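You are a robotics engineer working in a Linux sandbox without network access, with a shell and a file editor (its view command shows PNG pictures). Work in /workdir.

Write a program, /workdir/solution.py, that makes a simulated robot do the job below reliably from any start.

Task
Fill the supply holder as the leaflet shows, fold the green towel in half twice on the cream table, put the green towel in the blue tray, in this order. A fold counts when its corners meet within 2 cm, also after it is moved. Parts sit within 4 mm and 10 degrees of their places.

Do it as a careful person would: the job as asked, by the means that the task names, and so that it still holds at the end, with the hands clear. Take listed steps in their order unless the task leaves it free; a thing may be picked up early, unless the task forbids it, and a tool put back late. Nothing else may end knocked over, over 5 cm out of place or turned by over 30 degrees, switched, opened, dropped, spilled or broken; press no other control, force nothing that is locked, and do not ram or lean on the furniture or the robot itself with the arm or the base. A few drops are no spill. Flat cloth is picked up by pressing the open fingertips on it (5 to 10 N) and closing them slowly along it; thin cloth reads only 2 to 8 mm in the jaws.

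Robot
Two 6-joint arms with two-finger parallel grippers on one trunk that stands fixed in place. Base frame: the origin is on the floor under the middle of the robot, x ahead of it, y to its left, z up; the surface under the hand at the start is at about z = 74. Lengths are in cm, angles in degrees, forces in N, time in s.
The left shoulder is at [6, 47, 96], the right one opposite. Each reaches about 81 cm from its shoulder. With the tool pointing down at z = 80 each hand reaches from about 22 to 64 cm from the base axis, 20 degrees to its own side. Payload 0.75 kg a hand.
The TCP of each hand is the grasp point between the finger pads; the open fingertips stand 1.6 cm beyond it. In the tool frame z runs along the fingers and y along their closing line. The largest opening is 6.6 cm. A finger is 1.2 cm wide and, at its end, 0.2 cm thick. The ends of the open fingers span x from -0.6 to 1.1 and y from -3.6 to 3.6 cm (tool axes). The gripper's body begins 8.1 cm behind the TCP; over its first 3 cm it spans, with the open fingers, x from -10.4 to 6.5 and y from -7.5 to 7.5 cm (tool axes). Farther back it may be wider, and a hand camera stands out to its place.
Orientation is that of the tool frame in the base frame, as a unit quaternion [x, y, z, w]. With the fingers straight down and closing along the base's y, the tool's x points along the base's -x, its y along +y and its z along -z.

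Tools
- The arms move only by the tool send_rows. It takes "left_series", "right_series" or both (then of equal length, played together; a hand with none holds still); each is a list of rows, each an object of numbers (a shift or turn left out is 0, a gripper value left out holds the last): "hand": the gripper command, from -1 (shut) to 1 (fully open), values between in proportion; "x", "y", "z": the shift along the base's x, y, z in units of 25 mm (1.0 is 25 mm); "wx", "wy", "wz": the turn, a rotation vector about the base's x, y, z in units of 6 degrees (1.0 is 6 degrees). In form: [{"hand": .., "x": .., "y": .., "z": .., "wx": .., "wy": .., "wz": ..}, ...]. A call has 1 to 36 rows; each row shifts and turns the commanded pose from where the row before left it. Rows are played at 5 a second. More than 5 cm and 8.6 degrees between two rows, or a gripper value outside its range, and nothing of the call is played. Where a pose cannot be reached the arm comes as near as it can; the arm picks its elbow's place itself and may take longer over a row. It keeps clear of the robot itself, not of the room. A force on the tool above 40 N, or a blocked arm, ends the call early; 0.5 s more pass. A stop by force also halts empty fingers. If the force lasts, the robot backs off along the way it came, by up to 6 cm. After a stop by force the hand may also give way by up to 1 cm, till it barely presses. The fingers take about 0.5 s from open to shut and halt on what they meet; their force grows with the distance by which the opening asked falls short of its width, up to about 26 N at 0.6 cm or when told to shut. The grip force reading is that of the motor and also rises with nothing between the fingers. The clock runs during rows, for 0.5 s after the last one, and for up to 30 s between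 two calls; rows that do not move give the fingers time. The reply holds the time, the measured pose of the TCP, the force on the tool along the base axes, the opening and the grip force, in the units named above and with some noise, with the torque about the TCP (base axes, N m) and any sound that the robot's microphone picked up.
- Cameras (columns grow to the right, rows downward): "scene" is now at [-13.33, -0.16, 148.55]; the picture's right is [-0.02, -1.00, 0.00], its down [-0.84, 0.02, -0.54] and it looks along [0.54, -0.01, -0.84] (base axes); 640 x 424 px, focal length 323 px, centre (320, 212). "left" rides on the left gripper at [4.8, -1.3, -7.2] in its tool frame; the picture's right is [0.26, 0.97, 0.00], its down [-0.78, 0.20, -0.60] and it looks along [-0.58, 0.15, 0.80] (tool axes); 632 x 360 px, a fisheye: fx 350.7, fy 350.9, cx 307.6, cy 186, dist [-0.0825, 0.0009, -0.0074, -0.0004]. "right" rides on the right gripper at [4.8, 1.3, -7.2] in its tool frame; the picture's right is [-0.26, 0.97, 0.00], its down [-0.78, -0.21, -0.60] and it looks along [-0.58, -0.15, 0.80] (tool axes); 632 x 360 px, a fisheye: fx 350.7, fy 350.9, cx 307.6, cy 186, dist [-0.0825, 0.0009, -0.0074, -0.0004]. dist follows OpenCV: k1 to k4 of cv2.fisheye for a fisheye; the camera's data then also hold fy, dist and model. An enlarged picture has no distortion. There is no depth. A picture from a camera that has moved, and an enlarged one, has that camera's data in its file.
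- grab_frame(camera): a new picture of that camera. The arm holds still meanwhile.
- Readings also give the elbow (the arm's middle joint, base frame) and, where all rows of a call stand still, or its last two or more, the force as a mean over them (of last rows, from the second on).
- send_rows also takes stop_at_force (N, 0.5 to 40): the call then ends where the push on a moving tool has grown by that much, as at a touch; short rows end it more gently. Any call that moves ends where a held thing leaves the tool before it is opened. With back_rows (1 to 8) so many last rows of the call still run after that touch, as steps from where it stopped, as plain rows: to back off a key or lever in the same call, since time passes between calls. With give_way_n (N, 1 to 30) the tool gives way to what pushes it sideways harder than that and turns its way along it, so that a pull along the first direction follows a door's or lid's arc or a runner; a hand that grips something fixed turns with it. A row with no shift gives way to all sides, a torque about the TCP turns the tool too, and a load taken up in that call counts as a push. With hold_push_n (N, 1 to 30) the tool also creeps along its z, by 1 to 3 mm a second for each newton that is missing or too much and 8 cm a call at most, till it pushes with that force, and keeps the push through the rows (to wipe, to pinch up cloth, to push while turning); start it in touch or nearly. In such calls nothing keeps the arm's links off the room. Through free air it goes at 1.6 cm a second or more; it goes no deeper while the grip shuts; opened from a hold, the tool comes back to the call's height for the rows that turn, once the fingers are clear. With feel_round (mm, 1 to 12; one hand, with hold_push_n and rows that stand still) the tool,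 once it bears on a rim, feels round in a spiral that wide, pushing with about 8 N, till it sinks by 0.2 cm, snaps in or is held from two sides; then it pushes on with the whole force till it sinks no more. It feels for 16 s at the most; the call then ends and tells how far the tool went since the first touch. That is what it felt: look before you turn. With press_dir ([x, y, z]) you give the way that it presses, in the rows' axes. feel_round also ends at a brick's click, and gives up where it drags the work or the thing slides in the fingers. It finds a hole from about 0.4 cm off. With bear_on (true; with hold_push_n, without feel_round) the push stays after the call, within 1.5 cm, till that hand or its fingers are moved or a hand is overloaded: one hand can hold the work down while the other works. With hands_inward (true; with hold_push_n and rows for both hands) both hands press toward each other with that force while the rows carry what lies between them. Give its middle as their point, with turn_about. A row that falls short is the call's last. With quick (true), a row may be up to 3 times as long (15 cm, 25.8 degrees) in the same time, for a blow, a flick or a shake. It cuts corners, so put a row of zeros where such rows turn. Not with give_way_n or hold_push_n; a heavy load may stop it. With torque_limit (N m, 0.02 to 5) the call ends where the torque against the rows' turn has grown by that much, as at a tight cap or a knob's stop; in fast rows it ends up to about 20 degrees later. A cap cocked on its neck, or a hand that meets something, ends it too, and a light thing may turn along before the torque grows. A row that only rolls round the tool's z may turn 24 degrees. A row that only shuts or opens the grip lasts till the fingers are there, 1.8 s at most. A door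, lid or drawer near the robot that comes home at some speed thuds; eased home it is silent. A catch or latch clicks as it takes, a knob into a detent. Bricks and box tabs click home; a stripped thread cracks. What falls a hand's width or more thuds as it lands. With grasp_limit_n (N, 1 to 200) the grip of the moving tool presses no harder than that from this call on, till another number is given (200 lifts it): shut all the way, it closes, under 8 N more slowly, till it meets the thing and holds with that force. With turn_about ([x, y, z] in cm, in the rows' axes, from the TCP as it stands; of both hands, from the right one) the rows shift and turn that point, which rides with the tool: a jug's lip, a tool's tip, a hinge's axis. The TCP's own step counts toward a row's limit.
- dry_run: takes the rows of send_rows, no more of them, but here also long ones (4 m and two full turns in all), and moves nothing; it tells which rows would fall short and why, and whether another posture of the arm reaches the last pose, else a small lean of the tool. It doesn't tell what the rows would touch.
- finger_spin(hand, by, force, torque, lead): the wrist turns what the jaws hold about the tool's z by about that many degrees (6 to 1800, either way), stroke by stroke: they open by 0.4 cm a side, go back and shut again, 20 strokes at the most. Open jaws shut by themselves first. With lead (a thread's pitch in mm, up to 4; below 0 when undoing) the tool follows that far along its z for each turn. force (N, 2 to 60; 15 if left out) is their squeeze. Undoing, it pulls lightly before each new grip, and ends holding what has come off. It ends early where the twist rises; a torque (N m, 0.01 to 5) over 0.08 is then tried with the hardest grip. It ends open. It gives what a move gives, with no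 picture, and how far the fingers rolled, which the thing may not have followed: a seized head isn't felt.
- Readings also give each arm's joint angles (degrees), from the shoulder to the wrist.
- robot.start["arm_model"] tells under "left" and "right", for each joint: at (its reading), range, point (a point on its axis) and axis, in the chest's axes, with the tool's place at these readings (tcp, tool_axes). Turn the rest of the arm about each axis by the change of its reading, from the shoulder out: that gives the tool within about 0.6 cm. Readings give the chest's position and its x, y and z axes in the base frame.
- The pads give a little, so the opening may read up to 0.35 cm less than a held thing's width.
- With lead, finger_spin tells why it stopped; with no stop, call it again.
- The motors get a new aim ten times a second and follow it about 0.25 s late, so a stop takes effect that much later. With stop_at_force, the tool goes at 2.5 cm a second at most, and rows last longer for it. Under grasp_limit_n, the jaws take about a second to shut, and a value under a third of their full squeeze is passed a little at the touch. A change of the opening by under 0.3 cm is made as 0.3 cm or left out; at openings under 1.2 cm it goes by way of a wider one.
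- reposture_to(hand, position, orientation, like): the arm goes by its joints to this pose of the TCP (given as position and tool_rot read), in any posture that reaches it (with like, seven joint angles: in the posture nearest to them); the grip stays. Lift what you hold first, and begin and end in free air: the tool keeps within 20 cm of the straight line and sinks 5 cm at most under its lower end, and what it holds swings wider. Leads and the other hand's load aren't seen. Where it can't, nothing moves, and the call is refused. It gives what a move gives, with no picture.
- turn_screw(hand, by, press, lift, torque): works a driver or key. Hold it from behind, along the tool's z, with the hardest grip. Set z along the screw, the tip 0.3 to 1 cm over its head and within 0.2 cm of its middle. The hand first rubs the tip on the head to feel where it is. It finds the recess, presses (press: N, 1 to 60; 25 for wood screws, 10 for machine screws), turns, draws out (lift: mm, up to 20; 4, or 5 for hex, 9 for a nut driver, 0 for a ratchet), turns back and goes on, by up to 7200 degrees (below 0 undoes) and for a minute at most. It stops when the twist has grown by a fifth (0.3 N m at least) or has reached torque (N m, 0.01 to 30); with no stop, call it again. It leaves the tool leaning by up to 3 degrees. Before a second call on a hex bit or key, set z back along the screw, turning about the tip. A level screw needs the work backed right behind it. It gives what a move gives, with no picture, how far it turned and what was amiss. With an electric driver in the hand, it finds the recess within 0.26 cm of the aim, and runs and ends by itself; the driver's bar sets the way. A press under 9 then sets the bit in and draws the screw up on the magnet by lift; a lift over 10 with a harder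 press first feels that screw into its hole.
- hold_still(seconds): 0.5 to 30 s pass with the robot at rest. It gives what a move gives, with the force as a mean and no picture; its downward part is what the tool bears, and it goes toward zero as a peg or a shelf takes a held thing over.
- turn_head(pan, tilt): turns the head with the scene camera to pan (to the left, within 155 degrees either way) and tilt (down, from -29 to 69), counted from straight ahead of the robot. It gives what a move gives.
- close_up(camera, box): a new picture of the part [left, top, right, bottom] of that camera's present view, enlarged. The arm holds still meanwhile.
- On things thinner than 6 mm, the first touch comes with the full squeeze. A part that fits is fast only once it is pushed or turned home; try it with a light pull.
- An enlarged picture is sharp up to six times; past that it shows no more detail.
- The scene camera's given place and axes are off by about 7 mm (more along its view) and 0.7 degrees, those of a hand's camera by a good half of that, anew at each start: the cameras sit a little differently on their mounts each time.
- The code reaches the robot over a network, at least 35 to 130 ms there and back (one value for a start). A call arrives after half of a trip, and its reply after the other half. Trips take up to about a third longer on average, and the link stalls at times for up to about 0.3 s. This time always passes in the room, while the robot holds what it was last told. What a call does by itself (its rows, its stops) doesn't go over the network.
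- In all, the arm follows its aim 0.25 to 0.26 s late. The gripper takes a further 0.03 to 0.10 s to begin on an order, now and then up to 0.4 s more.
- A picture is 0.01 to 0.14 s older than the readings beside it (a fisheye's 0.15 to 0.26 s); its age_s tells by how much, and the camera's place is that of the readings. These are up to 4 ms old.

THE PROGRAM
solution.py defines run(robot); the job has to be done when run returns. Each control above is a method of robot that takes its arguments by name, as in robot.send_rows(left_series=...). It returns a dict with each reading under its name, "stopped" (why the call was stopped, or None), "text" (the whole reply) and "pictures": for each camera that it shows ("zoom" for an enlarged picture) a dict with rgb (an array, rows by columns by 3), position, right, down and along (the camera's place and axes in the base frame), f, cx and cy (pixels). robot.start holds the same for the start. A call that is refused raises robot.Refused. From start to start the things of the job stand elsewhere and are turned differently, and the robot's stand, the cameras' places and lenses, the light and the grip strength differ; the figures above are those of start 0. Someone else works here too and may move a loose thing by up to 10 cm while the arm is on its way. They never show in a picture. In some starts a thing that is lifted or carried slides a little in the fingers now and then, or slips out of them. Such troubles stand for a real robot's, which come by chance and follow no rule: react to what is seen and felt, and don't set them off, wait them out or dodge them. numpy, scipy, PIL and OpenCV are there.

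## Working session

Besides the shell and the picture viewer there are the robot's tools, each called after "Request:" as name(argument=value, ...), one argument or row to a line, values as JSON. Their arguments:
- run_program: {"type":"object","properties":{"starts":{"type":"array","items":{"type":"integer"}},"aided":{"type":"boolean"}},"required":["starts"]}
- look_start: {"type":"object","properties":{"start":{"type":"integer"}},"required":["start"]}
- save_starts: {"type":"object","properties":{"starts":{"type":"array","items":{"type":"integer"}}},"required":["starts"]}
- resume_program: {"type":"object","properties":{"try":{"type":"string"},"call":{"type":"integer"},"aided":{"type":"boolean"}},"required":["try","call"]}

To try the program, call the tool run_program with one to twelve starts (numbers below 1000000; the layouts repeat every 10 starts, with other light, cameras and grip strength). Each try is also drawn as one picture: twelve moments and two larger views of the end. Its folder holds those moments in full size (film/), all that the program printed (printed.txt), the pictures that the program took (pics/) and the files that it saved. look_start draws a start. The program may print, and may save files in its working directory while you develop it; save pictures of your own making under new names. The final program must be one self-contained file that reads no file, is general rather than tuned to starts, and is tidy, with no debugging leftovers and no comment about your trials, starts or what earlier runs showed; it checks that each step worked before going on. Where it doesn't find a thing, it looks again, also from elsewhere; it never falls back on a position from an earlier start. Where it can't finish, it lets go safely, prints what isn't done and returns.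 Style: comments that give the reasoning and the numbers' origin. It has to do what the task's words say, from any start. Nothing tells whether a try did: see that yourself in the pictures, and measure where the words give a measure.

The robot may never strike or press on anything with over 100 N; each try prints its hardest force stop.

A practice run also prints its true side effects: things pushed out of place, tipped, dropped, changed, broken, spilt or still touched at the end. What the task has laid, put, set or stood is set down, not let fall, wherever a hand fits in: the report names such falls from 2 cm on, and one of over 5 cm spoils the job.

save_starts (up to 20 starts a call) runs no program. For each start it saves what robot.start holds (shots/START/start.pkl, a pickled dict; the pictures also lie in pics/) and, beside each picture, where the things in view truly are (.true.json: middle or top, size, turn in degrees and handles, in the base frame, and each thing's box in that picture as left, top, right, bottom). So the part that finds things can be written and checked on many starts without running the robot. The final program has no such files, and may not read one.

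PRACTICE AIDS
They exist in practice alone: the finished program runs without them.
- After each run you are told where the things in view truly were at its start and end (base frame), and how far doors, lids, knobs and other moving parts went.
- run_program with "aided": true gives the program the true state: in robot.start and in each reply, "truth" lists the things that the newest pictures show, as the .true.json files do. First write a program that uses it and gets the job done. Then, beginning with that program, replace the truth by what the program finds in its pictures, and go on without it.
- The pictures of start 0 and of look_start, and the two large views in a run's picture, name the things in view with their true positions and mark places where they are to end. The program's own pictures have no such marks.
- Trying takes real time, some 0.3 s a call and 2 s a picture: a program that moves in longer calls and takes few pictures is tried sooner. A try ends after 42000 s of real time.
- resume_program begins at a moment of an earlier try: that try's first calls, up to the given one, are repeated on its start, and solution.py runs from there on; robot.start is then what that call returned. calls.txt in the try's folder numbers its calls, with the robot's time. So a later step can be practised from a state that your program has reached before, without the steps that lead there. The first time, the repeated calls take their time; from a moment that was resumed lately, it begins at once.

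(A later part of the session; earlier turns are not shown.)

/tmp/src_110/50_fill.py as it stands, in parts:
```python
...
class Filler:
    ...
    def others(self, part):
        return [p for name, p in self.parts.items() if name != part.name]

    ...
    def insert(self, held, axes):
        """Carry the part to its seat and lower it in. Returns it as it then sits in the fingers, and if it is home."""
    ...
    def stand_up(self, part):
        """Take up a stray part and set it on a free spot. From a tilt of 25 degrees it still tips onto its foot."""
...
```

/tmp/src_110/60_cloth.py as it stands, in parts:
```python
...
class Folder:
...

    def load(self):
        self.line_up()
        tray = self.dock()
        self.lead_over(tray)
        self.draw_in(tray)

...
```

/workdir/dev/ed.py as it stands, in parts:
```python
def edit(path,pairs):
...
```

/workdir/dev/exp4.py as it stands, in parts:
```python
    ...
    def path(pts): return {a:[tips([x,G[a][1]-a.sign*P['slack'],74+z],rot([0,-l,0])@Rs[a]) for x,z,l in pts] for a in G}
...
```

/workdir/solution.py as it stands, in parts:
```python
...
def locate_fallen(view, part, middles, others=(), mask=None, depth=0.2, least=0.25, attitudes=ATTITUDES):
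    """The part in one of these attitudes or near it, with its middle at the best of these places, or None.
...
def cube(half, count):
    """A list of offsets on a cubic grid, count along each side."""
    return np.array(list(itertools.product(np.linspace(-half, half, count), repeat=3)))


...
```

View /tmp/m.jpg

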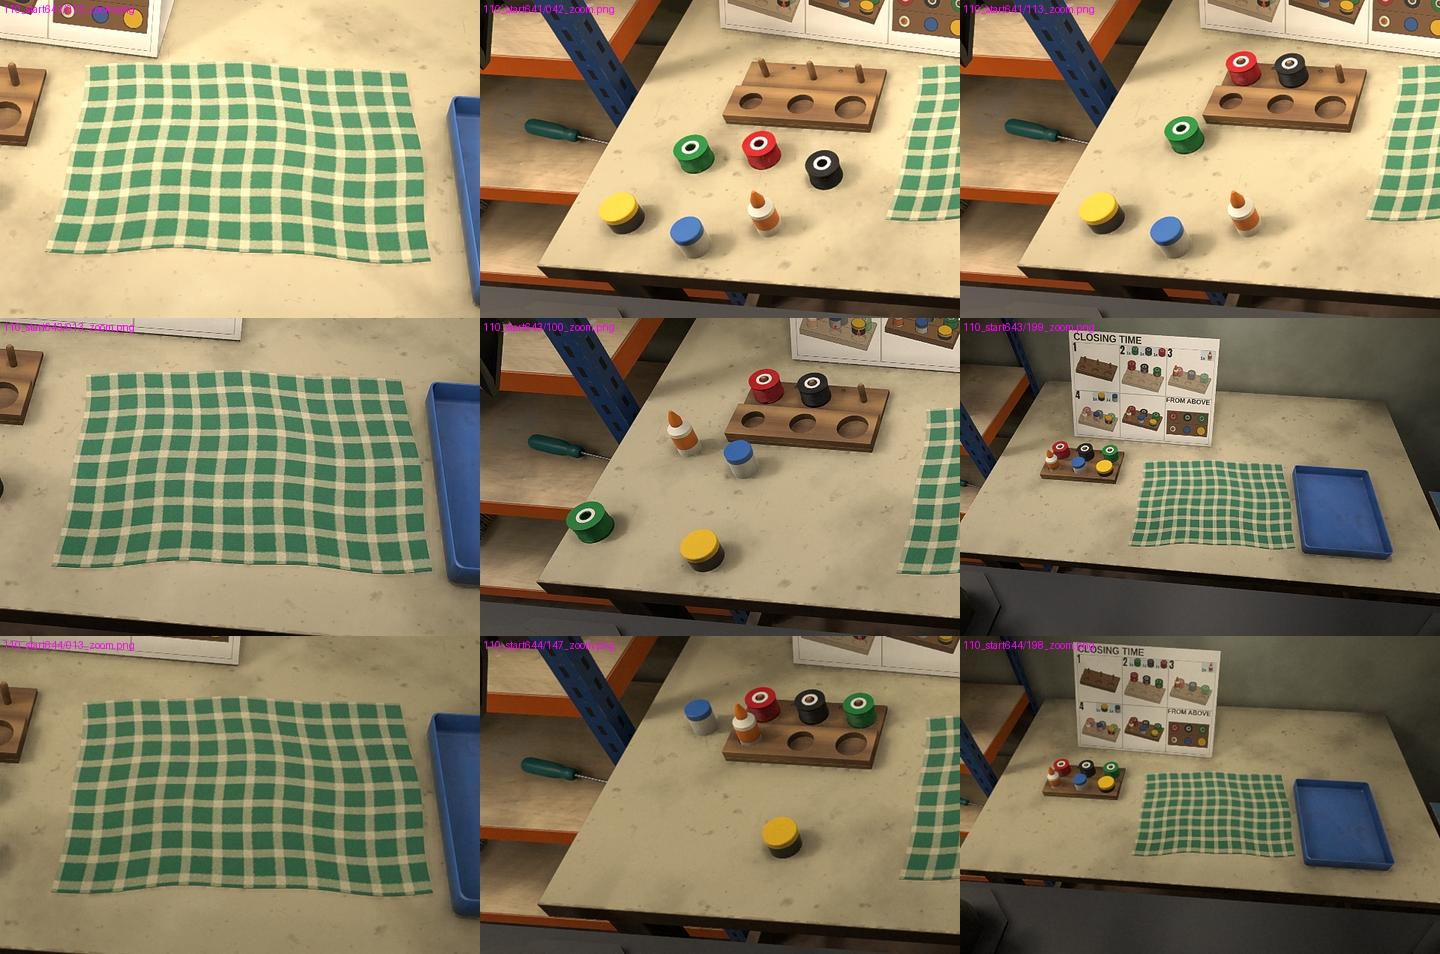

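```bash
cd /workdir; grep -v "#DEV$" src/15_things.py | sed -n '1,170p;218,370p'
```

```text
# ---------------------------------------------------------------- shapes of the things

class Solid:
    """A rigid thing with a pose; subclasses give its shape in its own axes."""

    def __init__(self, pos, axes=np.eye(3)):
        self.pos, self.axes = np.array(pos, float), axes

    def local(self, points):
        return (points - self.pos) @ self.axes

    def world(self, points):
        return self.pos + np.asarray(points, float) @ self.axes.T

    def posed(self, pos, axes):
        thing = copy.copy(self)
        thing.pos, thing.axes = np.array(pos, float), axes
        return thing

    def moved(self, change, pivot):
        turn = rot(change[:3])
        return self.posed(pivot + turn @ (self.pos - pivot) + change[3:], turn @ self.axes)

    def in_hand(self, tcp, axes):
        """The thing in the axes of a tool at this pose."""
        return self.posed(axes.T @ (self.pos - tcp), axes.T @ self.axes)

    def levelled(self):
        """The thing flat on the table, with the same heading."""
        return self.posed(at(self.pos, TABLE), rot([0, 0, heading(self.axes[:, 0])]))

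    def distance(self, points):
        """Signed distance of points from the surface (a lower bound off the corners)."""
        return self.gap(self.local(points))


class TableTop(Solid):
    def gap(self, points):
        return points[..., 2]


def box_gap(points, low, high):
    return np.maximum(np.subtract(low, points), points - high).max(-1)


def line(a, b, step=0.3):
    """Points along an edge, ends left out, each with the edge's direction."""
    a, b = np.array(a, float), np.array(b, float)
    count = max(int(norm(b - a) / step), 1)
    points = a + (np.arange(count)[:, None] + 0.5) / count * (b - a)
    return np.hstack([points, np.tile(unit(b - a), (count, 1))])


def ring(centre, radius, step=0.25):
    a = np.linspace(0, 2 * np.pi, max(int(2 * np.pi * radius / step), 8), endpoint=False)
    out, along = np.c_[np.cos(a), np.sin(a), 0 * a], np.c_[-np.sin(a), np.cos(a), 0 * a]
    return np.hstack([np.array(centre) + radius * out, along])


def flanks(foot, lower, upper, eye):
    """The two outlines, seen from eye, of an upright cone between the rings lower and upper (height, radius)."""
    (z0, r0), (z1, r1) = lower, upper
    towards = eye - at(foot, 0)
    slope = (r1 - r0) / (z1 - z0)
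    cosine = (r0 + slope * (towards[2] - z0)) / max(norm(towards[:2]), 1e-6)
    if abs(cosine) >= 1:
        return []
    ways = [rot([0, 0, s * np.degrees(np.arccos(cosine))]) @ unit(at(towards, 0)) for s in (-1, 1)]
    return [line(at(foot, z0) + r0 * way, at(foot, z1) + r1 * way, 0.2) for way in ways]


class Part(Solid):
    """A round part, its origin in the middle of its foot. Its profile runs from the foot's rim up and then
    in over the top, as (height, radius, colour of the band that ends there)."""

    def __init__(self, name, colour, profile):
        super().__init__(np.zeros(3))
        self.name, self.colour, self.profile = name, colour, profile
        self.height, self.radius = max(p[0] for p in profile), max(p[1] for p in profile)
        self.top_radius = max(p[1] for p in profile if p[0] == self.height)
        self.bands = [(a[:2], b[:2], b[2]) for a, b in zip(profile, profile[1:])]
        self.waist = min(self.height / 2, 2.9)   # the middle of its round body
        self.is_spool = name.endswith("spool")

    @property
    def middle(self):
        return self.world([0, 0, self.waist])

    @property
    def tilt(self):
        return np.degrees(np.arccos(np.clip(self.axes[2, 2], -1, 1)))

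    def rims(self, colour=None):
        """Points round its rims, or those of the bands of one colour, as it is now placed."""
        rims = {rim for a, b, own in self.bands if colour in (None, own) for rim in (a, b)}
        return self.world(np.vstack([ring([0, 0, z], r, 0.8)[:, :3] for z, r in sorted(rims) if r > 0]))

    def gap(self, points):
        side = [p for a, b, _ in self.bands if b[0] > a[0] for p in (a, b)]
        z = points[..., 2]
        radius = np.interp(z, [p[0] for p in side], [p[1] for p in side])
        return np.maximum(norm(points[..., :2]) - radius, np.maximum(-z, z - self.height))

    def edges(self, eye):
        found = [ring([0, 0, z], r) for z, r, _ in self.profile if r > 0]
        return np.vstack(found + [e for a, b, _ in self.bands if b[0] > a[0] for e in flanks([0, 0], a, b, eye)])

    def patches(self):
        """Sample points of the surface with their normals, areas and colours, and the number of their zone:
        bands of one colour that adjoin are one zone. Grey takes on the table's tint unless it faces upward."""
        out = []
        for zone, (colour, bands) in enumerate(itertools.groupby(self.bands, key=lambda band: band[2])):
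            for (z0, r0), (z1, r1), _ in bands if colour else ():
                length = np.hypot(z1 - z0, r1 - r0)
                rings = int(np.ceil(length / 0.9))
                for t, way in itertools.product((np.arange(rings) + 0.5) / rings, ring([0, 0, 0], 1, 0.6)[:, :3]):
                    z, r = z0 + t * (z1 - z0), r0 + t * (r1 - r0)
                    normal = (way * (z1 - z0) - UP * (r1 - r0)) / length
                    if colour != "grey" or self.axes[2] @ normal > 0.5:
                        out.append((way * r + UP * z, normal, r * length / rings, colour, zone))
        return [np.array(column) for column in zip(*out)]


def spool(colour):
    return Part(f"{colour} spool", colour, [(0, 2.2, None), (3.0, 2.2, colour), (3.0, 1.11, colour),
                                            (3.0, 0.69, "white"), (3.0, 0, None)])


# The supplies in the order of the leaflet's steps; sizes as measured in close pictures.
PARTS = [spool("red"), spool("black"), spool("green"),
         Part("glue bottle", "orange", [(0, 1.45, None), (1.5, 1.5, None), (3.94, 1.5, "orange"), (4.58, 1.5, None),
                                        (5.37, 0.8, "white"), (6.06, 0.8, "orange"), (7.8, 0.19, "orange"),
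                                        (7.8, 0, None)]),
         Part("grease pot", "yellow", [(0, 2.07, None), (2.36, 2.14, "black"), (3.3, 2.15, "yellow"),
                                       (3.3, 0, "yellow")]),
         Part("fuse jar", "blue", [(0, 1.71, None), (3.22, 1.78, "grey"), (4.2, 1.8, "blue"), (4.2, 0, "blue")])]


class Holder(Solid):
    """The supply holder, its origin at the middle of its front foot edge and x towards its back: a plate
    with a raised rail of three pockets in front and three pegs behind (measured in close pictures)."""

    WIDTH, DEPTH, FLOOR = 20.93, 12.0, 0.8
    RAIL_DEPTH, RAIL_TOP = 5.8, 1.95
    POCKETS = [(2.92, 7.25, 1.62), (2.92, 0, 1.88), (2.92, -7.25, 2.23)]   # x, y, radius; left to right
    PEGS = [(9.25, 7.25, 0.5), (9.25, 0, 0.5), (9.25, -7.25, 0.5)]
    PEG_TOP, PEG_TAPER = 4.21, 0.6

    def gap(self, points):
        half, z = self.WIDTH / 2, points[..., 2]
        plate = box_gap(points, [0, -half, 0], [self.DEPTH, half, self.FLOOR])
        rail = box_gap(points, [0, -half, 0], [self.RAIL_DEPTH, half, self.RAIL_TOP])
        for x, y, r in self.POCKETS:
            rail = np.maximum(rail, r - norm(points[..., :2] - [x, y]))
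        pegs = [np.maximum(norm(points[..., :2] - [x, y]) - r, z - self.PEG_TOP) for x, y, r in self.PEGS]
        return np.min([plate, rail] + pegs, axis=0)

    def edges(self, eye):
        half, back, rail, floor, top = self.WIDTH / 2, self.DEPTH, self.RAIL_DEPTH, self.FLOOR, self.RAIL_TOP
        found = [line([x, -half, z], [x, half, z]) for x, z in ((0, 0), (0, top), (rail, top), (back, floor))]
        for y in (-half, half):
            found += [line([x0, y, z], [x1, y, z]) for x0, x1, z in ((0, rail, top), (rail, back, floor), (0, back, 0))]
        for x, y, r in self.POCKETS:
            found += [ring([x, y, top], r), ring([x, y, floor], r)]
        for x, y, r in self.PEGS:
            found += flanks([x, y], (floor, r), (self.PEG_TOP - self.PEG_TAPER, r), eye) + [ring([x, y, floor], r)]
        return np.vstack(found)


def colour_map(view, name):
    """For each pixel, from 0 to 1, how well it has that colour."""
    if name not in view.maps:
        if "hsv" not in view.maps:
            balanced = blur(view.rgb, 0.7) * (CREAM / view.maps.get("table", table_colour(view)))
            view.maps["hsv"] = cv2.cvtColor(balanced.astype(np.float32), cv2.COLOR_RGB2HSV)
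            view.maps["hsv"][..., 0] = (view.maps["hsv"][..., 0] + 60) % 360 - 60
        low, high = np.array(COLOURS[name], np.float32).T
        hsv = view.maps["hsv"]
        view.maps[name] = np.clip(0.5 + np.minimum(hsv - low, high - hsv) / np.float32([6, 0.1, 0.15]), 0, 1).prod(2)
    return view.maps[name]


def in_shade(view):
    """The view with wider bounds on white and black, for things that are under the hand or on their sides."""
    view = copy.copy(view)
    view.maps = {name: np.maximum(colour_map(view, name), colour_map(view, f"shaded {name}"))
                 for name in ("white", "black")}
    return view


def part_scores(view, part, feet, mask=None):
    """How well the picture shows the part, turned as it is now, with its foot at each of the places feet.

    1 is a full match of its colours with none of its main colour round about; mask marks hidden pixels.
    """
    points, normals, areas, colours, zones = part.patches()
    points, normals = feet[:, None] + points @ part.axes.T, normals @ part.axes.T
    weights = areas * np.clip((unit(view.pos - points) * normals).sum(2) - 0.3, 0, None)   # grazing faces shine
    uv = view.project(points)
    whole = weights.sum(1) + 1e-6
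    weights = weights * view.inside(uv) * (1 if mask is None else 1 - sample(mask, uv))
    match = np.zeros(weights.shape)
    for colour in set(colours):
        match[:, colours == colour] = sample(colour_map(view, colour), uv[:, colours == colour])
    score = np.ones(len(feet))
    for zone in set(zones):  # each has to be there, however small; a hidden one tells nothing
        own = zones == zone
        score *= ((weights * match)[:, own].sum(1) + 0.007 * whole) / (weights[:, own].sum(1) + 0.01 * whole)
    halo = ring([0, 0, part.height], part.top_radius + 0.6, 0.8)[:, :3] @ part.axes.T
    outward, halo = unit(halo - halo.mean(0)), feet[:, None] + halo
    uv = view.project(halo)
    beyond = (((unit(view.pos - halo) * outward).sum(2) < 0) * view.inside(uv)
              * (1 if mask is None else 1 - sample(mask, uv)))
    spill = (sample(colour_map(view, part.colour), uv) * beyond).sum(1) / (beyond.sum(1) + 0.5)
    return score ** (1 / len(set(zones))) * (1 - spill) * (weights.sum(1) > 0.5 * whole)


def outline_scores(view, part, feet, mask=None):
    """As part_scores, for a part in any attitude: the picture also has to change all round the outline of its
    main colour. That tells a black part from its shadow, and a part's size and so its distance."""
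    uv, ways = view.project(feet[:, None] + part.rims(part.colour) - part.pos), ring([0, 0, 0], 1, 0.3)[:, :2]
    pixels = view.focal[0] / norm(feet - view.pos)[:, None, None]   # per cm
    hull = np.take_along_axis(uv, (uv @ ways.T).argmax(1)[..., None], axis=1)
    outer, inner = (np.hstack([side + t * (np.roll(side, 1, axis=1) - side) for t in (0, 0.33, 0.67)])
                    for side in (hull + 0.35 * pixels * ways, hull - 0.35 * pixels * ways))
    step = norm(np.log((sample(view.rgb, outer) + 10.0) / (sample(view.rgb, inner) + 10.0)))
    shown = view.inside(outer) * (1 if mask is None else 1 - sample(mask, outer))
    ended = (np.interp(step, [0.25, 0.6], [0, 1])
             * np.maximum(1 - sample(colour_map(view, part.colour), outer), step > 0.6))
    share = (ended * shown).sum(1) / (0.8 * shown.sum(1) + 0.2 * shown.shape[1])
    return part_scores(view, part, feet, mask) * share ** 1.5


def best_foot(view, part, feet, mask=None):
    """The best of these places for the part, refined between them, and its score."""
    scores = part_scores(view, part, feet, mask)
    fine = feet[np.argsort(scores)[-6:], None] + at(list(itertools.product(np.arange(-0.3, 0.31, 0.15), repeat=2)), 0)
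    scores = part_scores(view, part, fine.reshape(-1, 3), mask)
    return fine.reshape(-1, 3)[scores.argmax()], scores.max()


def edge_offsets(image, uv, normals, reach):
    """How far along its normal the nearest clear step of colour lies from each pixel; NaN where there is none."""
    steps = np.arange(-reach - 1, reach + 1.01, 0.5)
    across = uv[:, None] + steps[:, None] * normals[:, None]
    along = normals[:, None, ::-1] * [1, -1]
    profile = np.mean([sample(image, across + k * along) for k in (-1.5, 0, 1.5)], axis=0)
    slope, steps = norm(profile[:, 2:] - profile[:, :-2]), steps[1:-1]
    best, rows = np.argmax((slope * np.exp(-0.5 * (steps / reach) ** 2))[:, 1:-1], 1) + 1, np.arange(len(uv))
    a, b, c = (slope[rows, best + k] for k in (-1, 0, 1))
    offsets = steps[best] + 0.25 * np.clip((a - c) / (a - 2 * b + c - 1e-9), -1, 1)
    return np.where((b > 3.5) & (b >= a) & (b >= c), offsets, np.nan)


def seen_edges(view, thing, others=(), mask=None):
    """The thing's edge points that nothing hides in this picture: places, pixels, and the edges' normals there."""
    edges = thing.edges(thing.local(view.pos))
    points, tangents = thing.world(edges[:, :3]), edges[:, 3:] @ thing.axes.T
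    uv = view.project(points)
    sight = points[:, None] + unit(view.pos - points)[:, None] * np.geomspace(0.12, 11, 22)[:, None]
    clear = view.inside(uv, 5) & (thing.distance(sight).min(1) > -0.02)
    for other in others:
        clear &= other.distance(sight).min(1) > 0.15
    if mask is not None:
        clear &= sample(mask, uv) == 0
    along = unit(view.project(points + 0.01 * tangents) - uv)
    return points[clear], uv[clear], along[clear, ::-1] * [1, -1]


def align(view, thing, spread, reaches, pivot=None, start=None, others=(), mask=None):
    """Turn (about pivot) and shift a thing till its edges lie on the picture's.

    spread is how far each of the six may be expected to be off, reaches are the search widths in pixels.
    Returns the change and the share of the visible edge points that found an edge within 1.2 pixels.
    """
    pivot = thing.pos if pivot is None else pivot
    change, share = np.zeros(6) if start is None else np.array(start, float), 0.0
    image, prior = blur(view.rgb, 0.7), np.diag(1 / np.maximum(spread, 1e-3) ** 2)
    for reach in reaches:
        points, uv, normals = seen_edges(view, thing.moved(change, pivot), others, mask)
        if len(points) < 20:
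            return change, 0.0
        offsets = edge_offsets(image, uv, normals, reach)
        found = np.isfinite(offsets)
        arms = points - pivot - change[3:]
        moves = [np.cross(np.radians(e), arms) for e in np.eye(3)] + list(np.eye(3))
        slopes = np.column_stack([((view.project(points + 0.01 * m) - uv) * normals).sum(1) * 100 for m in moves])
        step, slopes, offsets = np.zeros(6), slopes[found], offsets[found]
        for _ in range(6):  # Cauchy weights; neighbouring points err alike, so each counts for a tenth
            weights = 0.1 / ((0.2 * reach) ** 2 + (offsets - slopes @ step) ** 2)
            step = np.linalg.solve((slopes.T * weights) @ slopes + prior,
                                   (slopes.T * weights) @ offsets - prior @ change)
        change = change + step
        share = np.sum(np.abs(offsets - slopes @ step) < 1.2) / len(points)
    return change, share


def rough_shift(view, thing, span, others=(), mask=None):
    """The level shift, up to span cm, that lays most of the thing's edges on steps in the picture."""
    points, _, normals = seen_edges(view, thing, others, mask)
    shifts = at(list(itertools.product(np.arange(-span, span + 0.01, 0.2), repeat=2)), 0)
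    uv, image = view.project(points + shifts[:, None]), blur(view.rgb, 1.5)
    steps = np.minimum(norm(sample(image, uv + 2 * normals) - sample(image, uv - 2 * normals)), 25)
    steps = np.where(view.inside(uv, 4) & (True if mask is None else sample(mask, uv) == 0), steps, 8)
    return np.r_[0, 0, 0, shifts[steps.sum(1).argmax()]]


def blobs(mask, close=0, least=1):
    """Outer contours of a mask's patches, the largest first."""
    mask = cv2.morphologyEx(mask.astype(np.uint8), cv2.MORPH_CLOSE, disc(close))
    contours = cv2.findContours(mask, cv2.RETR_EXTERNAL, cv2.CHAIN_APPROX_NONE)[0]
    return sorted((c[:, 0] for c in contours if cv2.contourArea(c) >= least), key=lambda c: -cv2.contourArea(c))


def filled(contour, shape):
    return cv2.fillPoly(np.zeros(shape[:2], np.uint8), [np.round(contour).astype(np.int32)], 1)
```

```bash
cd /workdir && grep -n "seen = locate_fallen(view, part, part.middle" -A5 src/50_fill.py | cut -c1-170
```

```text
368:        seen = locate_fallen(view, part, part.middle + cube(reach, 9), self.others(part) + [self.holder], mask,
369-                             depth=0.6, least=0.12, attitudes=attitudes)
370-        log('  true',tpose(self.rig,part),'tool',rotvec(pose[1]@DOWN.T)); keep(view,[seen or part],[],mask); saveview2(view,self,part) #DEV
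371-        return seen
372-
373-    def stand_up(self, part):
```

```bash
cd /workdir && cat > /tmp/e.py <<'EOF'
import sys; sys.path.insert(0,'dev')
from ed import edit
edit('src/50_fill.py',[(("        seen = locate_fallen(view, part, part.middle + cube(reach, 9)","    def stand_up(self, part):"),
'''        return locate_fallen(view, part, part.middle + cube(reach, 9), self.others(part) + [self.holder], mask,
                             depth=0.6, least=0.12, attitudes=attitudes)

''')])
edit('src/60_cloth.py',[('''    def load(self):
''','''    def load(self):
        """Get the folded towel into the tray. What already stands right is left so when this is tried again."""
''')])
EOF
python3 /tmp/e.py && ./build.sh final && python3 dev/mock.py && python3 dev/lint.py; awk 'length>120' solution.py; diff solution.py dev/final_110.py; cp solution.py dev/final_111.py
```

```text
All done.
mock ok, calls 177
undefined set()
unused ['run']
self? set()
1571c1571
<         return locate_fallen(view, part, part.middle + cube(reach, 9), self.others(part) + [self.holder], mask,
---
>         seen = locate_fallen(view, part, part.middle + cube(reach, 9), self.others(part) + [self.holder], mask,
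1572a1573
>         return seen
2028d2028
<         """Get the folded towel into the tray. What already stands right is left so when this is tried again."""
```

Request:
run_program(
  starts=[650,651,652,653,654,655,656,657,658,659,662,667],
)

```text
start 650: the program ran to its end; ended at 500 s after 356 calls; force stops 0; side effects: none; picture: runs/111_start650/film.png
truly, at the start (base frame, cm): green wire spool middle [43.4, 43.1, 75.5], turned -92.0 degrees; red wire spool middle [40.3, 54.5, 75.5], turned -176.0 degrees; black wire spool middle [36.3, 27.5, 75.5], turned -26.0 degrees; glue bottle middle [49.8, 50.3, 77.9], turned -51.0 degrees; blue fuse jar middle [36.3, 34.7, 76.1], turned -118.0 degrees; yellow grease pot middle [34.6, 42.6, 75.6], turned 12.0 degrees; green towel middle [42.1, 2.2, 74.1], its own corners [[26.1, 21.8, 74.1], [29.5, -18.2, 74.1], [57.2, -16.9, 74.1], [53.8, 23.0, 74.1]], 100% lying open; cream table top [60.0, 1.5, 74.0], turned -90.0 degrees; towel tray top [45.0, -33.0, 74.4], turned -90.0 degrees; blue tray middle [45.0, -33.0, 75.7], turned -90.0 degrees
truly, at the end (base frame, cm): green wire spool middle [58.3, 28.8, 76.3], turned -93.0 degrees; red wire spool middle [58.3, 43.2, 76.3], turned -176.0 degrees; black wire spool middle [58.3, 35.9, 76.3], turned 13.0 degrees; glue bottle middle [52.0, 43.2, 78.7], turned -53.0 degrees; blue fuse jar middle [52.0, 36.0, 76.9], turned -119.0 degrees; yellow grease pot middle [52.1, 28.7, 76.4], turned 11.0 degrees; green towel middle [42.0, -32.9, 74.8], its own corners [[32.4, -39.1, 74.6], [32.4, -39.0, 74.8], [32.7, -39.3, 75.3], [32.4, -38.5, 74.5]], 28% lying open; cream table top [60.0, 1.5, 74.0], turned -90.0 degrees; towel tray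 top [45.1, -32.5, 74.4], turned -91.0 degrees; blue tray middle [45.1, -32.5, 75.7], turned -91.0 degrees
All done.

start 651: the program ran to its end; ended at 628 s after 422 calls; force stops 0; side effects: none; picture: runs/111_start651/film.png
truly, at the start (base frame, cm): green wire spool middle [42.2, 47.9, 75.5], turned -106.0 degrees; red wire spool middle [43.5, 39.5, 75.5], turned 169.0 degrees; black wire spool middle [41.1, 29.8, 75.5], turned 156.0 degrees; glue bottle middle [32.7, 34.9, 77.9], turned -107.0 degrees; blue fuse jar middle [29.2, 43.0, 76.1], turned 176.0 degrees; yellow grease pot middle [32.2, 53.2, 75.6], turned 138.0 degrees; green towel middle [50.4, 0.6, 74.1], its own corners [[35.0, 20.7, 74.1], [37.2, -19.4, 74.1], [64.9, -18.9, 74.1], [62.7, 21.1, 74.1]], 100% lying open; cream table top [60.0, 1.5, 74.0], turned -90.0 degrees; towel tray top [45.0, -33.0, 74.4], turned -90.0 degrees; blue tray middle [45.0, -33.0, 75.7], turned -90.0 degrees; leaflet middle [76.0, 32.2, 87.3], turned -95.0 degrees
truly, at the end (base frame, cm): green wire spool middle [58.2, 28.8, 76.3], turned -105.0 degrees; red wire spool middle [58.3, 43.2, 76.3], turned 169.0 degrees; black wire spool middle [58.1, 36.0, 76.3], turned -167.0 degrees; glue bottle middle [52.0, 43.2, 78.7], turned -106.0 degrees; blue fuse jar middle [52.0, 36.0, 76.9], turned 175.0 degrees; yellow grease pot middle [52.0, 28.9, 76.4], turned 138.0 degrees; green towel middle [42.2, -32.4, 74.8], its own corners [[32.1, -38.1, 74.6], [32.1, -38.0, 74.8], [32.8, -38.4, 75.6], [32.5, -37.7, 74.5]], 27% lying open; cream table top [60.0, 1.5, 74.0], turned -90.0 degrees; towel tray top [44.9, -32.4, 74.4], turned -91.0 degrees; blue tray middle [44.9, -32.4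, 75.7], turned -91.0 degrees
Setback: the black spool is not in the fingers.
Setback: the black spool is not in the fingers.
All done.

start 652: the program ran to its end; ended at 498 s after 346 calls; force stops 0; side effects: none; picture: runs/111_start652/film.png
truly, at the start (base frame, cm): green wire spool middle [55.9, 51.4, 75.5], turned 69.0 degrees; red wire spool middle [49.5, 28.3, 75.5], turned -66.0 degrees; black wire spool middle [38.4, 42.5, 75.5], turned -151.0 degrees; glue bottle middle [38.4, 33.8, 77.9], turned 65.0 degrees; blue fuse jar middle [33.7, 53.8, 76.1], turned 80.0 degrees; yellow grease pot middle [43.2, 53.1, 75.6], turned -28.0 degrees; green towel middle [51.9, 0.5, 74.1], its own corners [[34.6, 18.9, 74.1], [40.8, -20.8, 74.1], [68.3, -17.5, 74.1], [62.1, 22.1, 74.1]], 100% lying open; cream table top [65.0, 1.5, 74.0], turned -90.0 degrees; towel tray top [50.0, -33.0, 74.4], turned -90.0 degrees; leaflet middle [80.6, 33.0, 87.3], turned -103.0 degrees
truly, at the end (base frame, cm): green wire spool middle [63.3, 28.7, 76.3], turned 70.0 degrees; red wire spool middle [63.1, 43.1, 76.3], turned -67.0 degrees; black wire spool middle [63.2, 35.9, 76.3], turned -152.0 degrees; glue bottle middle [57.0, 43.2, 78.7], turned 65.0 degrees; blue fuse jar middle [57.0, 35.9, 76.9], turned 80.0 degrees; yellow grease pot middle [57.0, 28.7, 76.4], turned -28.0 degrees; green towel middle [45.8, -33.3, 74.9], its own corners [[36.1, -38.7, 74.6], [36.1, -38.6, 76.2], [36.7, -38.5, 77.1], [36.2, -38.8, 74.5]], 26% lying open; cream table top [65.0, 1.5, 74.0], turned -90.0 degrees; towel tray top [48.9, -32.6, 74.4], turned -91.0 degrees; blue tray middle [48.9, -32.6, 75.7], turned -91.0 degrees
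All done.

start 653: the program ran to its end; ended at 481 s after 353 calls; force stops 0; side effects: none; picture: runs/111_start653/film.png
truly, at the start (base frame, cm): green wire spool middle [32.6, 54.3, 75.5], turned -175.0 degrees; red wire spool middle [37.7, 35.2, 75.5], turned -91.0 degrees; black wire spool middle [39.2, 27.8, 75.5], turned 89.0 degrees; glue bottle middle [47.2, 51.1, 77.9], turned -42.0 degrees; blue fuse jar middle [44.4, 42.1, 76.1], turned -132.0 degrees; yellow grease pot middle [30.3, 42.2, 75.6], turned -99.0 degrees; green towel middle [46.2, -1.3, 74.1], its own corners [[30.3, 18.3, 74.1], [33.5, -21.7, 74.1], [61.2, -20.5, 74.1], [58.0, 19.5, 74.1]], 100% lying open; cream table top [60.0, 1.5, 74.0], turned -90.0 degrees; towel tray top [45.0, -33.0, 74.4], turned -90.0 degrees; blue tray middle [45.0, -33.0, 75.7], turned -90.0 degrees
truly, at the end (base frame, cm): green wire spool middle [58.3, 28.7, 76.3], turned -176.0 degrees; red wire spool middle [58.3, 43.2, 76.3], turned -73.0 degrees; black wire spool middle [58.3, 35.9, 76.3], turned 88.0 degrees; glue bottle middle [52.0, 43.1, 78.7], turned -39.0 degrees; blue fuse jar middle [52.0, 36.0, 76.9], turned -132.0 degrees; yellow grease pot middle [52.0, 28.8, 76.4], turned -99.0 degrees; green towel middle [42.5, -32.3, 74.8], its own corners [[32.6, -37.8, 74.6], [32.6, -37.8, 75.1], [33.1, -38.0, 75.8], [32.6, -37.5, 74.5]], 26% lying open; cream table top [60.0, 1.5, 74.0], turned -90.0 degrees; towel tray top [45.3, -32.5, 74.4], turned -91.0 degrees; blue tray middle [45.3, -32.5, 75.7], turned -91.0 degrees
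All done.

start 654: the program ran to its end; ended at 494 s after 347 calls; force stops 0; side effects: none; picture: runs/111_start654/film.png
truly, at the start (base frame, cm): green wire spool middle [44.1, 29.9, 75.5], turned 84.0 degrees; red wire spool middle [34.8, 27.6, 75.5], turned 148.0 degrees; black wire spool middle [34.0, 43.8, 75.5], turned 72.0 degrees; glue bottle middle [42.9, 53.7, 77.9], turned -149.0 degrees; blue fuse jar middle [55.1, 51.4, 76.1], turned 86.0 degrees; yellow grease pot middle [30.4, 36.1, 75.6], turned 148.0 degrees; green towel middle [47.6, -1.1, 74.1], its own corners [[31.8, 18.6, 74.1], [34.8, -21.4, 74.1], [62.5, -20.4, 74.1], [59.5, 19.6, 74.1]], 100% lying open; cream table top [60.0, 1.5, 74.0], turned -90.0 degrees; towel tray top [45.0, -33.0, 74.4], turned -90.0 degrees; blue tray middle [45.0, -33.0, 75.7], turned -90.0 degrees
truly, at the end (base frame, cm): green wire spool middle [58.3, 28.8, 76.3], turned 82.0 degrees; red wire spool middle [58.3, 43.2, 76.3], turned 147.0 degrees; black wire spool middle [58.3, 36.0, 76.3], turned 71.0 degrees; glue bottle middle [52.1, 43.1, 78.7], turned -148.0 degrees; blue fuse jar middle [52.0, 35.9, 76.9], turned 87.0 degrees; yellow grease pot middle [51.8, 28.9, 76.4], turned 146.0 degrees; green towel middle [42.6, -33.1, 74.8], its own corners [[32.7, -38.8, 74.6], [32.7, -38.5, 74.9], [33.4, -39.0, 75.9], [33.0, -38.6, 74.5]], 27% lying open; cream table top [60.0, 1.5, 74.0], turned -90.0 degrees; towel tray top [45.4, -32.6, 74.4], turned -91.0 degrees; blue tray middle [45.4, -32.6, 75.7], turned -91.0 degrees
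All done.

start 655: the program ran to its end; ended at 479 s after 348 calls; force stops 0; side effects: none; picture: runs/111_start655/film.png
truly, at the start (base frame, cm): green wire spool middle [48.8, 53.8, 75.5], turned -96.0 degrees; red wire spool middle [43.6, 30.4, 75.5], turned 112.0 degrees; black wire spool middle [36.6, 29.2, 75.5], turned -179.0 degrees; glue bottle middle [39.0, 47.2, 77.9], turned -130.0 degrees; blue fuse jar middle [27.7, 30.0, 76.1], turned -71.0 degrees; yellow grease pot middle [38.2, 39.0, 75.6], turned 31.0 degrees; green towel middle [50.7, 0.0, 74.1], its own corners [[35.8, 20.4, 74.1], [37.0, -19.7, 74.1], [64.7, -19.9, 74.1], [63.5, 20.2, 74.1]], 100% lying open; cream table top [60.0, 1.5, 74.0], turned -90.0 degrees; towel tray top [45.0, -33.0, 74.4], turned -90.0 degrees
truly, at the end (base frame, cm): green wire spool middle [58.2, 28.8, 76.3], turned -96.0 degrees; red wire spool middle [58.3, 43.2, 76.3], turned 111.0 degrees; black wire spool middle [58.1, 36.0, 76.3], turned -180.0 degrees; glue bottle middle [52.0, 43.1, 78.7], turned -130.0 degrees; blue fuse jar middle [51.9, 35.9, 76.9], turned -73.0 degrees; yellow grease pot middle [51.9, 28.8, 76.4], turned 31.0 degrees; green towel middle [42.1, -32.3, 74.8], its own corners [[32.1, -38.2, 74.6], [32.1, -37.9, 74.8], [32.5, -38.1, 75.8], [32.5, -37.9, 74.5]], 26% lying open; cream table top [60.0, 1.5, 74.0], turned -90.0 degrees; towel tray top [44.9, -32.6, 74.4], turned -91.0 degrees; blue tray middle [44.9, -32.6, 75.7], turned -91.0 degrees
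All done.

start 656: the program ran to its end; ended at 514 s after 362 calls; force stops 0; side effects: none; picture: runs/111_start656/film.png
truly, at the start (base frame, cm): green wire spool middle [37.6, 50.0, 75.5], turned 9.0 degrees; red wire spool middle [33.7, 41.1, 75.5], turned 110.0 degrees; black wire spool middle [39.0, 30.3, 75.5], turned -22.0 degrees; glue bottle middle [30.3, 33.9, 77.9], turned 122.0 degrees; blue fuse jar middle [26.6, 51.7, 76.1], turned -160.0 degrees; yellow grease pot middle [26.2, 41.6, 75.6], turned 119.0 degrees; green towel middle [43.9, 1.6, 74.1], its own corners [[30.1, 22.7, 74.1], [29.3, -17.4, 74.1], [57.0, -19.0, 74.1], [57.8, 21.1, 74.1]], 100% lying open; cream table top [55.0, 1.5, 74.0], turned -90.0 degrees; towel tray top [40.0, -33.0, 74.4], turned -90.0 degrees; blue tray middle [40.0, -33.0, 75.7], turned -90.0 degrees
truly, at the end (base frame, cm): green wire spool middle [53.3, 28.8, 76.3], turned 9.0 degrees; red wire spool middle [53.2, 43.1, 76.3], turned 106.0 degrees; black wire spool middle [53.3, 35.9, 76.3], turned -23.0 degrees; glue bottle middle [47.0, 43.2, 78.7], turned 120.0 degrees; blue fuse jar middle [47.0, 35.9, 76.9], turned -163.0 degrees; yellow grease pot middle [47.0, 28.8, 76.4], turned 120.0 degrees; green towel middle [36.9, -32.2, 74.8], its own corners [[27.3, -38.9, 74.6], [27.4, -38.3, 74.8], [28.0, -38.6, 75.9], [27.4, -38.4, 74.5]], 26% lying open; cream table top [55.0, 1.5, 74.0], turned -90.0 degrees; towel tray top [40.0, -32.6, 74.4], turned -91.0 degrees; blue tray middle [40.0, -32.6, 75.7], turned -91.0 degrees
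Setback: the fuse jar is no longer where it was.
All done.

start 657: the program ran to its end; ended at 589 s after 408 calls; force stops 0; side effects: none; picture: runs/111_start657/film.png
truly, at the start (base frame, cm): green wire spool middle [46.6, 47.5, 75.5], turned 171.0 degrees; red wire spool middle [42.5, 29.1, 75.5], turned -100.0 degrees; black wire spool middle [51.5, 30.7, 75.5], turned -166.0 degrees; glue bottle middle [49.1, 37.0, 77.9], turned -175.0 degrees; blue fuse jar middle [42.7, 37.4, 76.1], turned 32.0 degrees; yellow grease pot middle [62.8, 51.9, 75.6], turned 32.0 degrees; green towel middle [52.9, -1.1, 74.1], its own corners [[37.2, 18.7, 74.1], [40.0, -21.3, 74.1], [67.7, -20.4, 74.1], [64.9, 19.6, 74.1]], 100% lying open; cream table top [70.0, 1.5, 74.0], turned -90.0 degrees; towel tray top [55.0, -33.0, 74.4], turned -90.0 degrees
truly, at the end (base frame, cm): green wire spool middle [68.3, 28.8, 76.3], turned 170.0 degrees; red wire spool middle [68.3, 43.2, 76.3], turned -100.0 degrees; black wire spool middle [68.3, 36.0, 76.3], turned -128.0 degrees; glue bottle middle [62.0, 43.3, 78.7], turned -151.0 degrees; blue fuse jar middle [62.0, 36.0, 76.9], turned 32.0 degrees; yellow grease pot middle [61.9, 28.9, 76.4], turned 33.0 degrees; green towel middle [52.3, -33.3, 74.8], its own corners [[42.7, -39.0, 74.5], [42.7, -38.1, 76.4], [42.9, -38.6, 76.5], [43.0, -38.7, 74.5]], 26% lying open; cream table top [70.0, 1.5, 74.0], turned -90.0 degrees; towel tray top [55.4, -32.4, 74.4], turned -92.0 degrees
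All done.

start 658: the program ran to its end; ended at 491 s after 349 calls; force stops 0; side effects: none; picture: runs/111_start658/film.png
truly, at the start (base frame, cm): green wire spool middle [39.6, 51.2, 75.5], turned 84.0 degrees; red wire spool middle [38.2, 42.1, 75.5], turned 133.0 degrees; black wire spool middle [41.4, 32.9, 75.5], turned 86.0 degrees; glue bottle middle [31.3, 30.3, 77.9], turned 83.0 degrees; blue fuse jar middle [29.2, 47.0, 76.1], turned -40.0 degrees; yellow grease pot middle [50.5, 53.5, 75.6], turned 106.0 degrees; green towel middle [48.8, 1.0, 74.1], its own corners [[30.9, 18.9, 74.1], [38.4, -20.6, 74.1], [65.8, -16.5, 74.1], [58.3, 22.9, 74.1]], 100% lying open; cream table top [60.0, 1.5, 74.0], turned -90.0 degrees; towel tray top [45.0, -33.0, 74.4], turned -90.0 degrees; blue tray middle [45.0, -33.0, 75.7], turned -90.0 degrees; leaflet middle [74.4, 31.2, 87.3], turned -90.0 degrees
truly, at the end (base frame, cm): green wire spool middle [58.2, 28.8, 76.3], turned 83.0 degrees; red wire spool middle [58.2, 43.2, 76.3], turned 134.0 degrees; black wire spool middle [58.3, 36.0, 76.3], turned 82.0 degrees; glue bottle middle [52.0, 43.3, 78.7], turned 81.0 degrees; blue fuse jar middle [52.0, 35.9, 76.9], turned -40.0 degrees; yellow grease pot middle [51.9, 28.9, 76.4], turned 106.0 degrees; green towel middle [42.3, -32.0, 74.8], its own corners [[32.4, -37.7, 74.6], [32.4, -37.1, 74.8], [32.8, -37.3, 75.7], [32.4, -37.3, 74.5]], 26% lying open; cream table top [60.0, 1.5, 74.0], turned -90.0 degrees; towel tray top [45.1, -32.3, 74.4], turned -92.0 degrees; blue tray middle [45.1, -32.3, 75.7], turned -92.0 degrees
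All done.

start 659: the program ran to its end; ended at 485 s after 350 calls; force stops 0; side effects: none; picture: runs/111_start659/film.png
truly, at the start (base frame, cm): green wire spool middle [34.6, 45.2, 75.5], turned -155.0 degrees; red wire spool middle [45.6, 41.2, 75.5], turned 103.0 degrees; black wire spool middle [43.0, 30.3, 75.5], turned 171.0 degrees; glue bottle middle [30.0, 38.4, 77.9], turned 22.0 degrees; blue fuse jar middle [39.7, 55.8, 76.1], turned 141.0 degrees; yellow grease pot middle [34.4, 28.7, 75.6], turned -28.0 degrees; green towel middle [44.9, -0.4, 74.1], its own corners [[27.9, 18.3, 74.1], [33.4, -21.4, 74.1], [60.9, -18.7, 74.1], [55.5, 21.0, 74.1]], 100% lying open; cream table top [60.0, 1.5, 74.0], turned -90.0 degrees; towel tray top [45.0, -33.0, 74.4], turned -90.0 degrees; blue tray middle [45.0, -33.0, 75.7], turned -90.0 degrees
truly, at the end (base frame, cm): green wire spool middle [58.3, 28.8, 76.3], turned -156.0 degrees; red wire spool middle [58.2, 43.1, 76.3], turned 103.0 degrees; black wire spool middle [58.2, 36.0, 76.3], turned 170.0 degrees; glue bottle middle [52.0, 43.2, 78.7], turned 22.0 degrees; blue fuse jar middle [52.0, 35.9, 76.9], turned 141.0 degrees; yellow grease pot middle [52.0, 28.8, 76.4], turned -29.0 degrees; green towel middle [42.5, -32.1, 74.8], its own corners [[32.5, -38.0, 74.6], [32.5, -37.6, 74.8], [32.9, -37.6, 75.9], [33.0, -37.7, 74.5]], 26% lying open; cream table top [60.0, 1.5, 74.0], turned -90.0 degrees; towel tray top [45.3, -32.3, 74.4], turned -92.0 degrees; blue tray middle [45.3, -32.3, 75.7], turned -92.0 degrees
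All done.

start 662: the program ran to its end; ended at 511 s after 354 calls; force stops 0; side effects: none; picture: runs/111_start662/film.png
truly, at the start (base frame, cm): green wire spool middle [55.9, 51.4, 75.5], turned 69.0 degrees; red wire spool middle [49.5, 28.3, 75.5], turned -66.0 degrees; black wire spool middle [38.4, 42.5, 75.5], turned -151.0 degrees; glue bottle middle [38.4, 33.8, 77.9], turned 66.0 degrees; blue fuse jar middle [33.7, 53.8, 76.1], turned 80.0 degrees; yellow grease pot middle [43.2, 53.1, 75.6], turned -28.0 degrees; green towel middle [51.9, 0.5, 74.1], its own corners [[34.6, 18.9, 74.1], [40.8, -20.7, 74.1], [68.3, -17.5, 74.1], [62.1, 22.1, 74.1]], 100% lying open; cream table top [65.0, 1.5, 74.0], turned -90.0 degrees; towel tray top [50.0, -33.0, 74.4], turned -90.0 degrees; blue tray middle [50.0, -33.0, 75.7], turned -90.0 degrees; leaflet middle [80.6, 33.0, 87.3], turned -103.0 degrees
truly, at the end (base frame, cm): green wire spool middle [63.2, 28.7, 76.3], turned 60.0 degrees; red wire spool middle [63.2, 43.2, 76.3], turned -68.0 degrees; black wire spool middle [63.2, 35.9, 76.3], turned -152.0 degrees; glue bottle middle [57.0, 43.3, 78.7], turned 65.0 degrees; blue fuse jar middle [57.0, 35.9, 76.9], turned 79.0 degrees; yellow grease pot middle [57.0, 28.7, 76.4], turned -28.0 degrees; green towel middle [47.7, -32.3, 74.8], its own corners [[37.4, -38.3, 74.5], [42.9, -38.5, 76.8], [44.6, -38.7, 76.4], [37.9, -37.6, 74.5]], 26% lying open; cream table top [65.0, 1.5, 74.0], turned -90.0 degrees; towel tray top [50.1, -32.6, 74.4], turned -91.0 degrees
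All done.

start 667: the program ran to its end; ended at 509 s after 348 calls; force stops 0; side effects: none; picture: runs/111_start667/film.png
truly, at the start (base frame, cm): green wire spool middle [46.6, 47.4, 75.5], turned 171.0 degrees; red wire spool middle [42.5, 29.0, 75.5], turned -100.0 degrees; black wire spool middle [51.5, 30.7, 75.5], turned -166.0 degrees; glue bottle middle [49.1, 37.0, 77.9], turned -175.0 degrees; blue fuse jar middle [42.7, 37.4, 76.1], turned 32.0 degrees; yellow grease pot middle [62.8, 51.9, 75.6], turned 32.0 degrees; green towel middle [52.9, -1.1, 74.1], its own corners [[37.3, 18.7, 74.1], [40.0, -21.3, 74.1], [67.6, -20.5, 74.1], [65.0, 19.5, 74.1]], 100% lying open; cream table top [70.0, 1.5, 74.0], turned -90.0 degrees; towel tray top [55.0, -33.0, 74.4], turned -90.0 degrees; blue tray middle [55.0, -33.0, 75.7], turned -90.0 degrees
truly, at the end (base frame, cm): green wire spool middle [68.3, 28.8, 76.3], turned 163.0 degrees; red wire spool middle [68.2, 43.2, 76.3], turned -104.0 degrees; black wire spool middle [68.3, 36.0, 76.3], turned -126.0 degrees; glue bottle middle [62.0, 43.2, 78.7], turned -175.0 degrees; blue fuse jar middle [62.0, 35.9, 76.9], turned 32.0 degrees; yellow grease pot middle [61.8, 28.9, 76.4], turned 33.0 degrees; green towel middle [52.8, -32.8, 74.8], its own corners [[42.7, -38.1, 74.6], [42.7, -38.1, 75.0], [43.7, -38.9, 75.7], [43.0, -37.9, 74.5]], 27% lying open; cream table top [70.0, 1.5, 74.0], turned -90.0 degrees; towel tray top [55.3, -32.5, 74.4], turned -91.0 degrees
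Setback: the green spool is not in the fingers.
All done.
```

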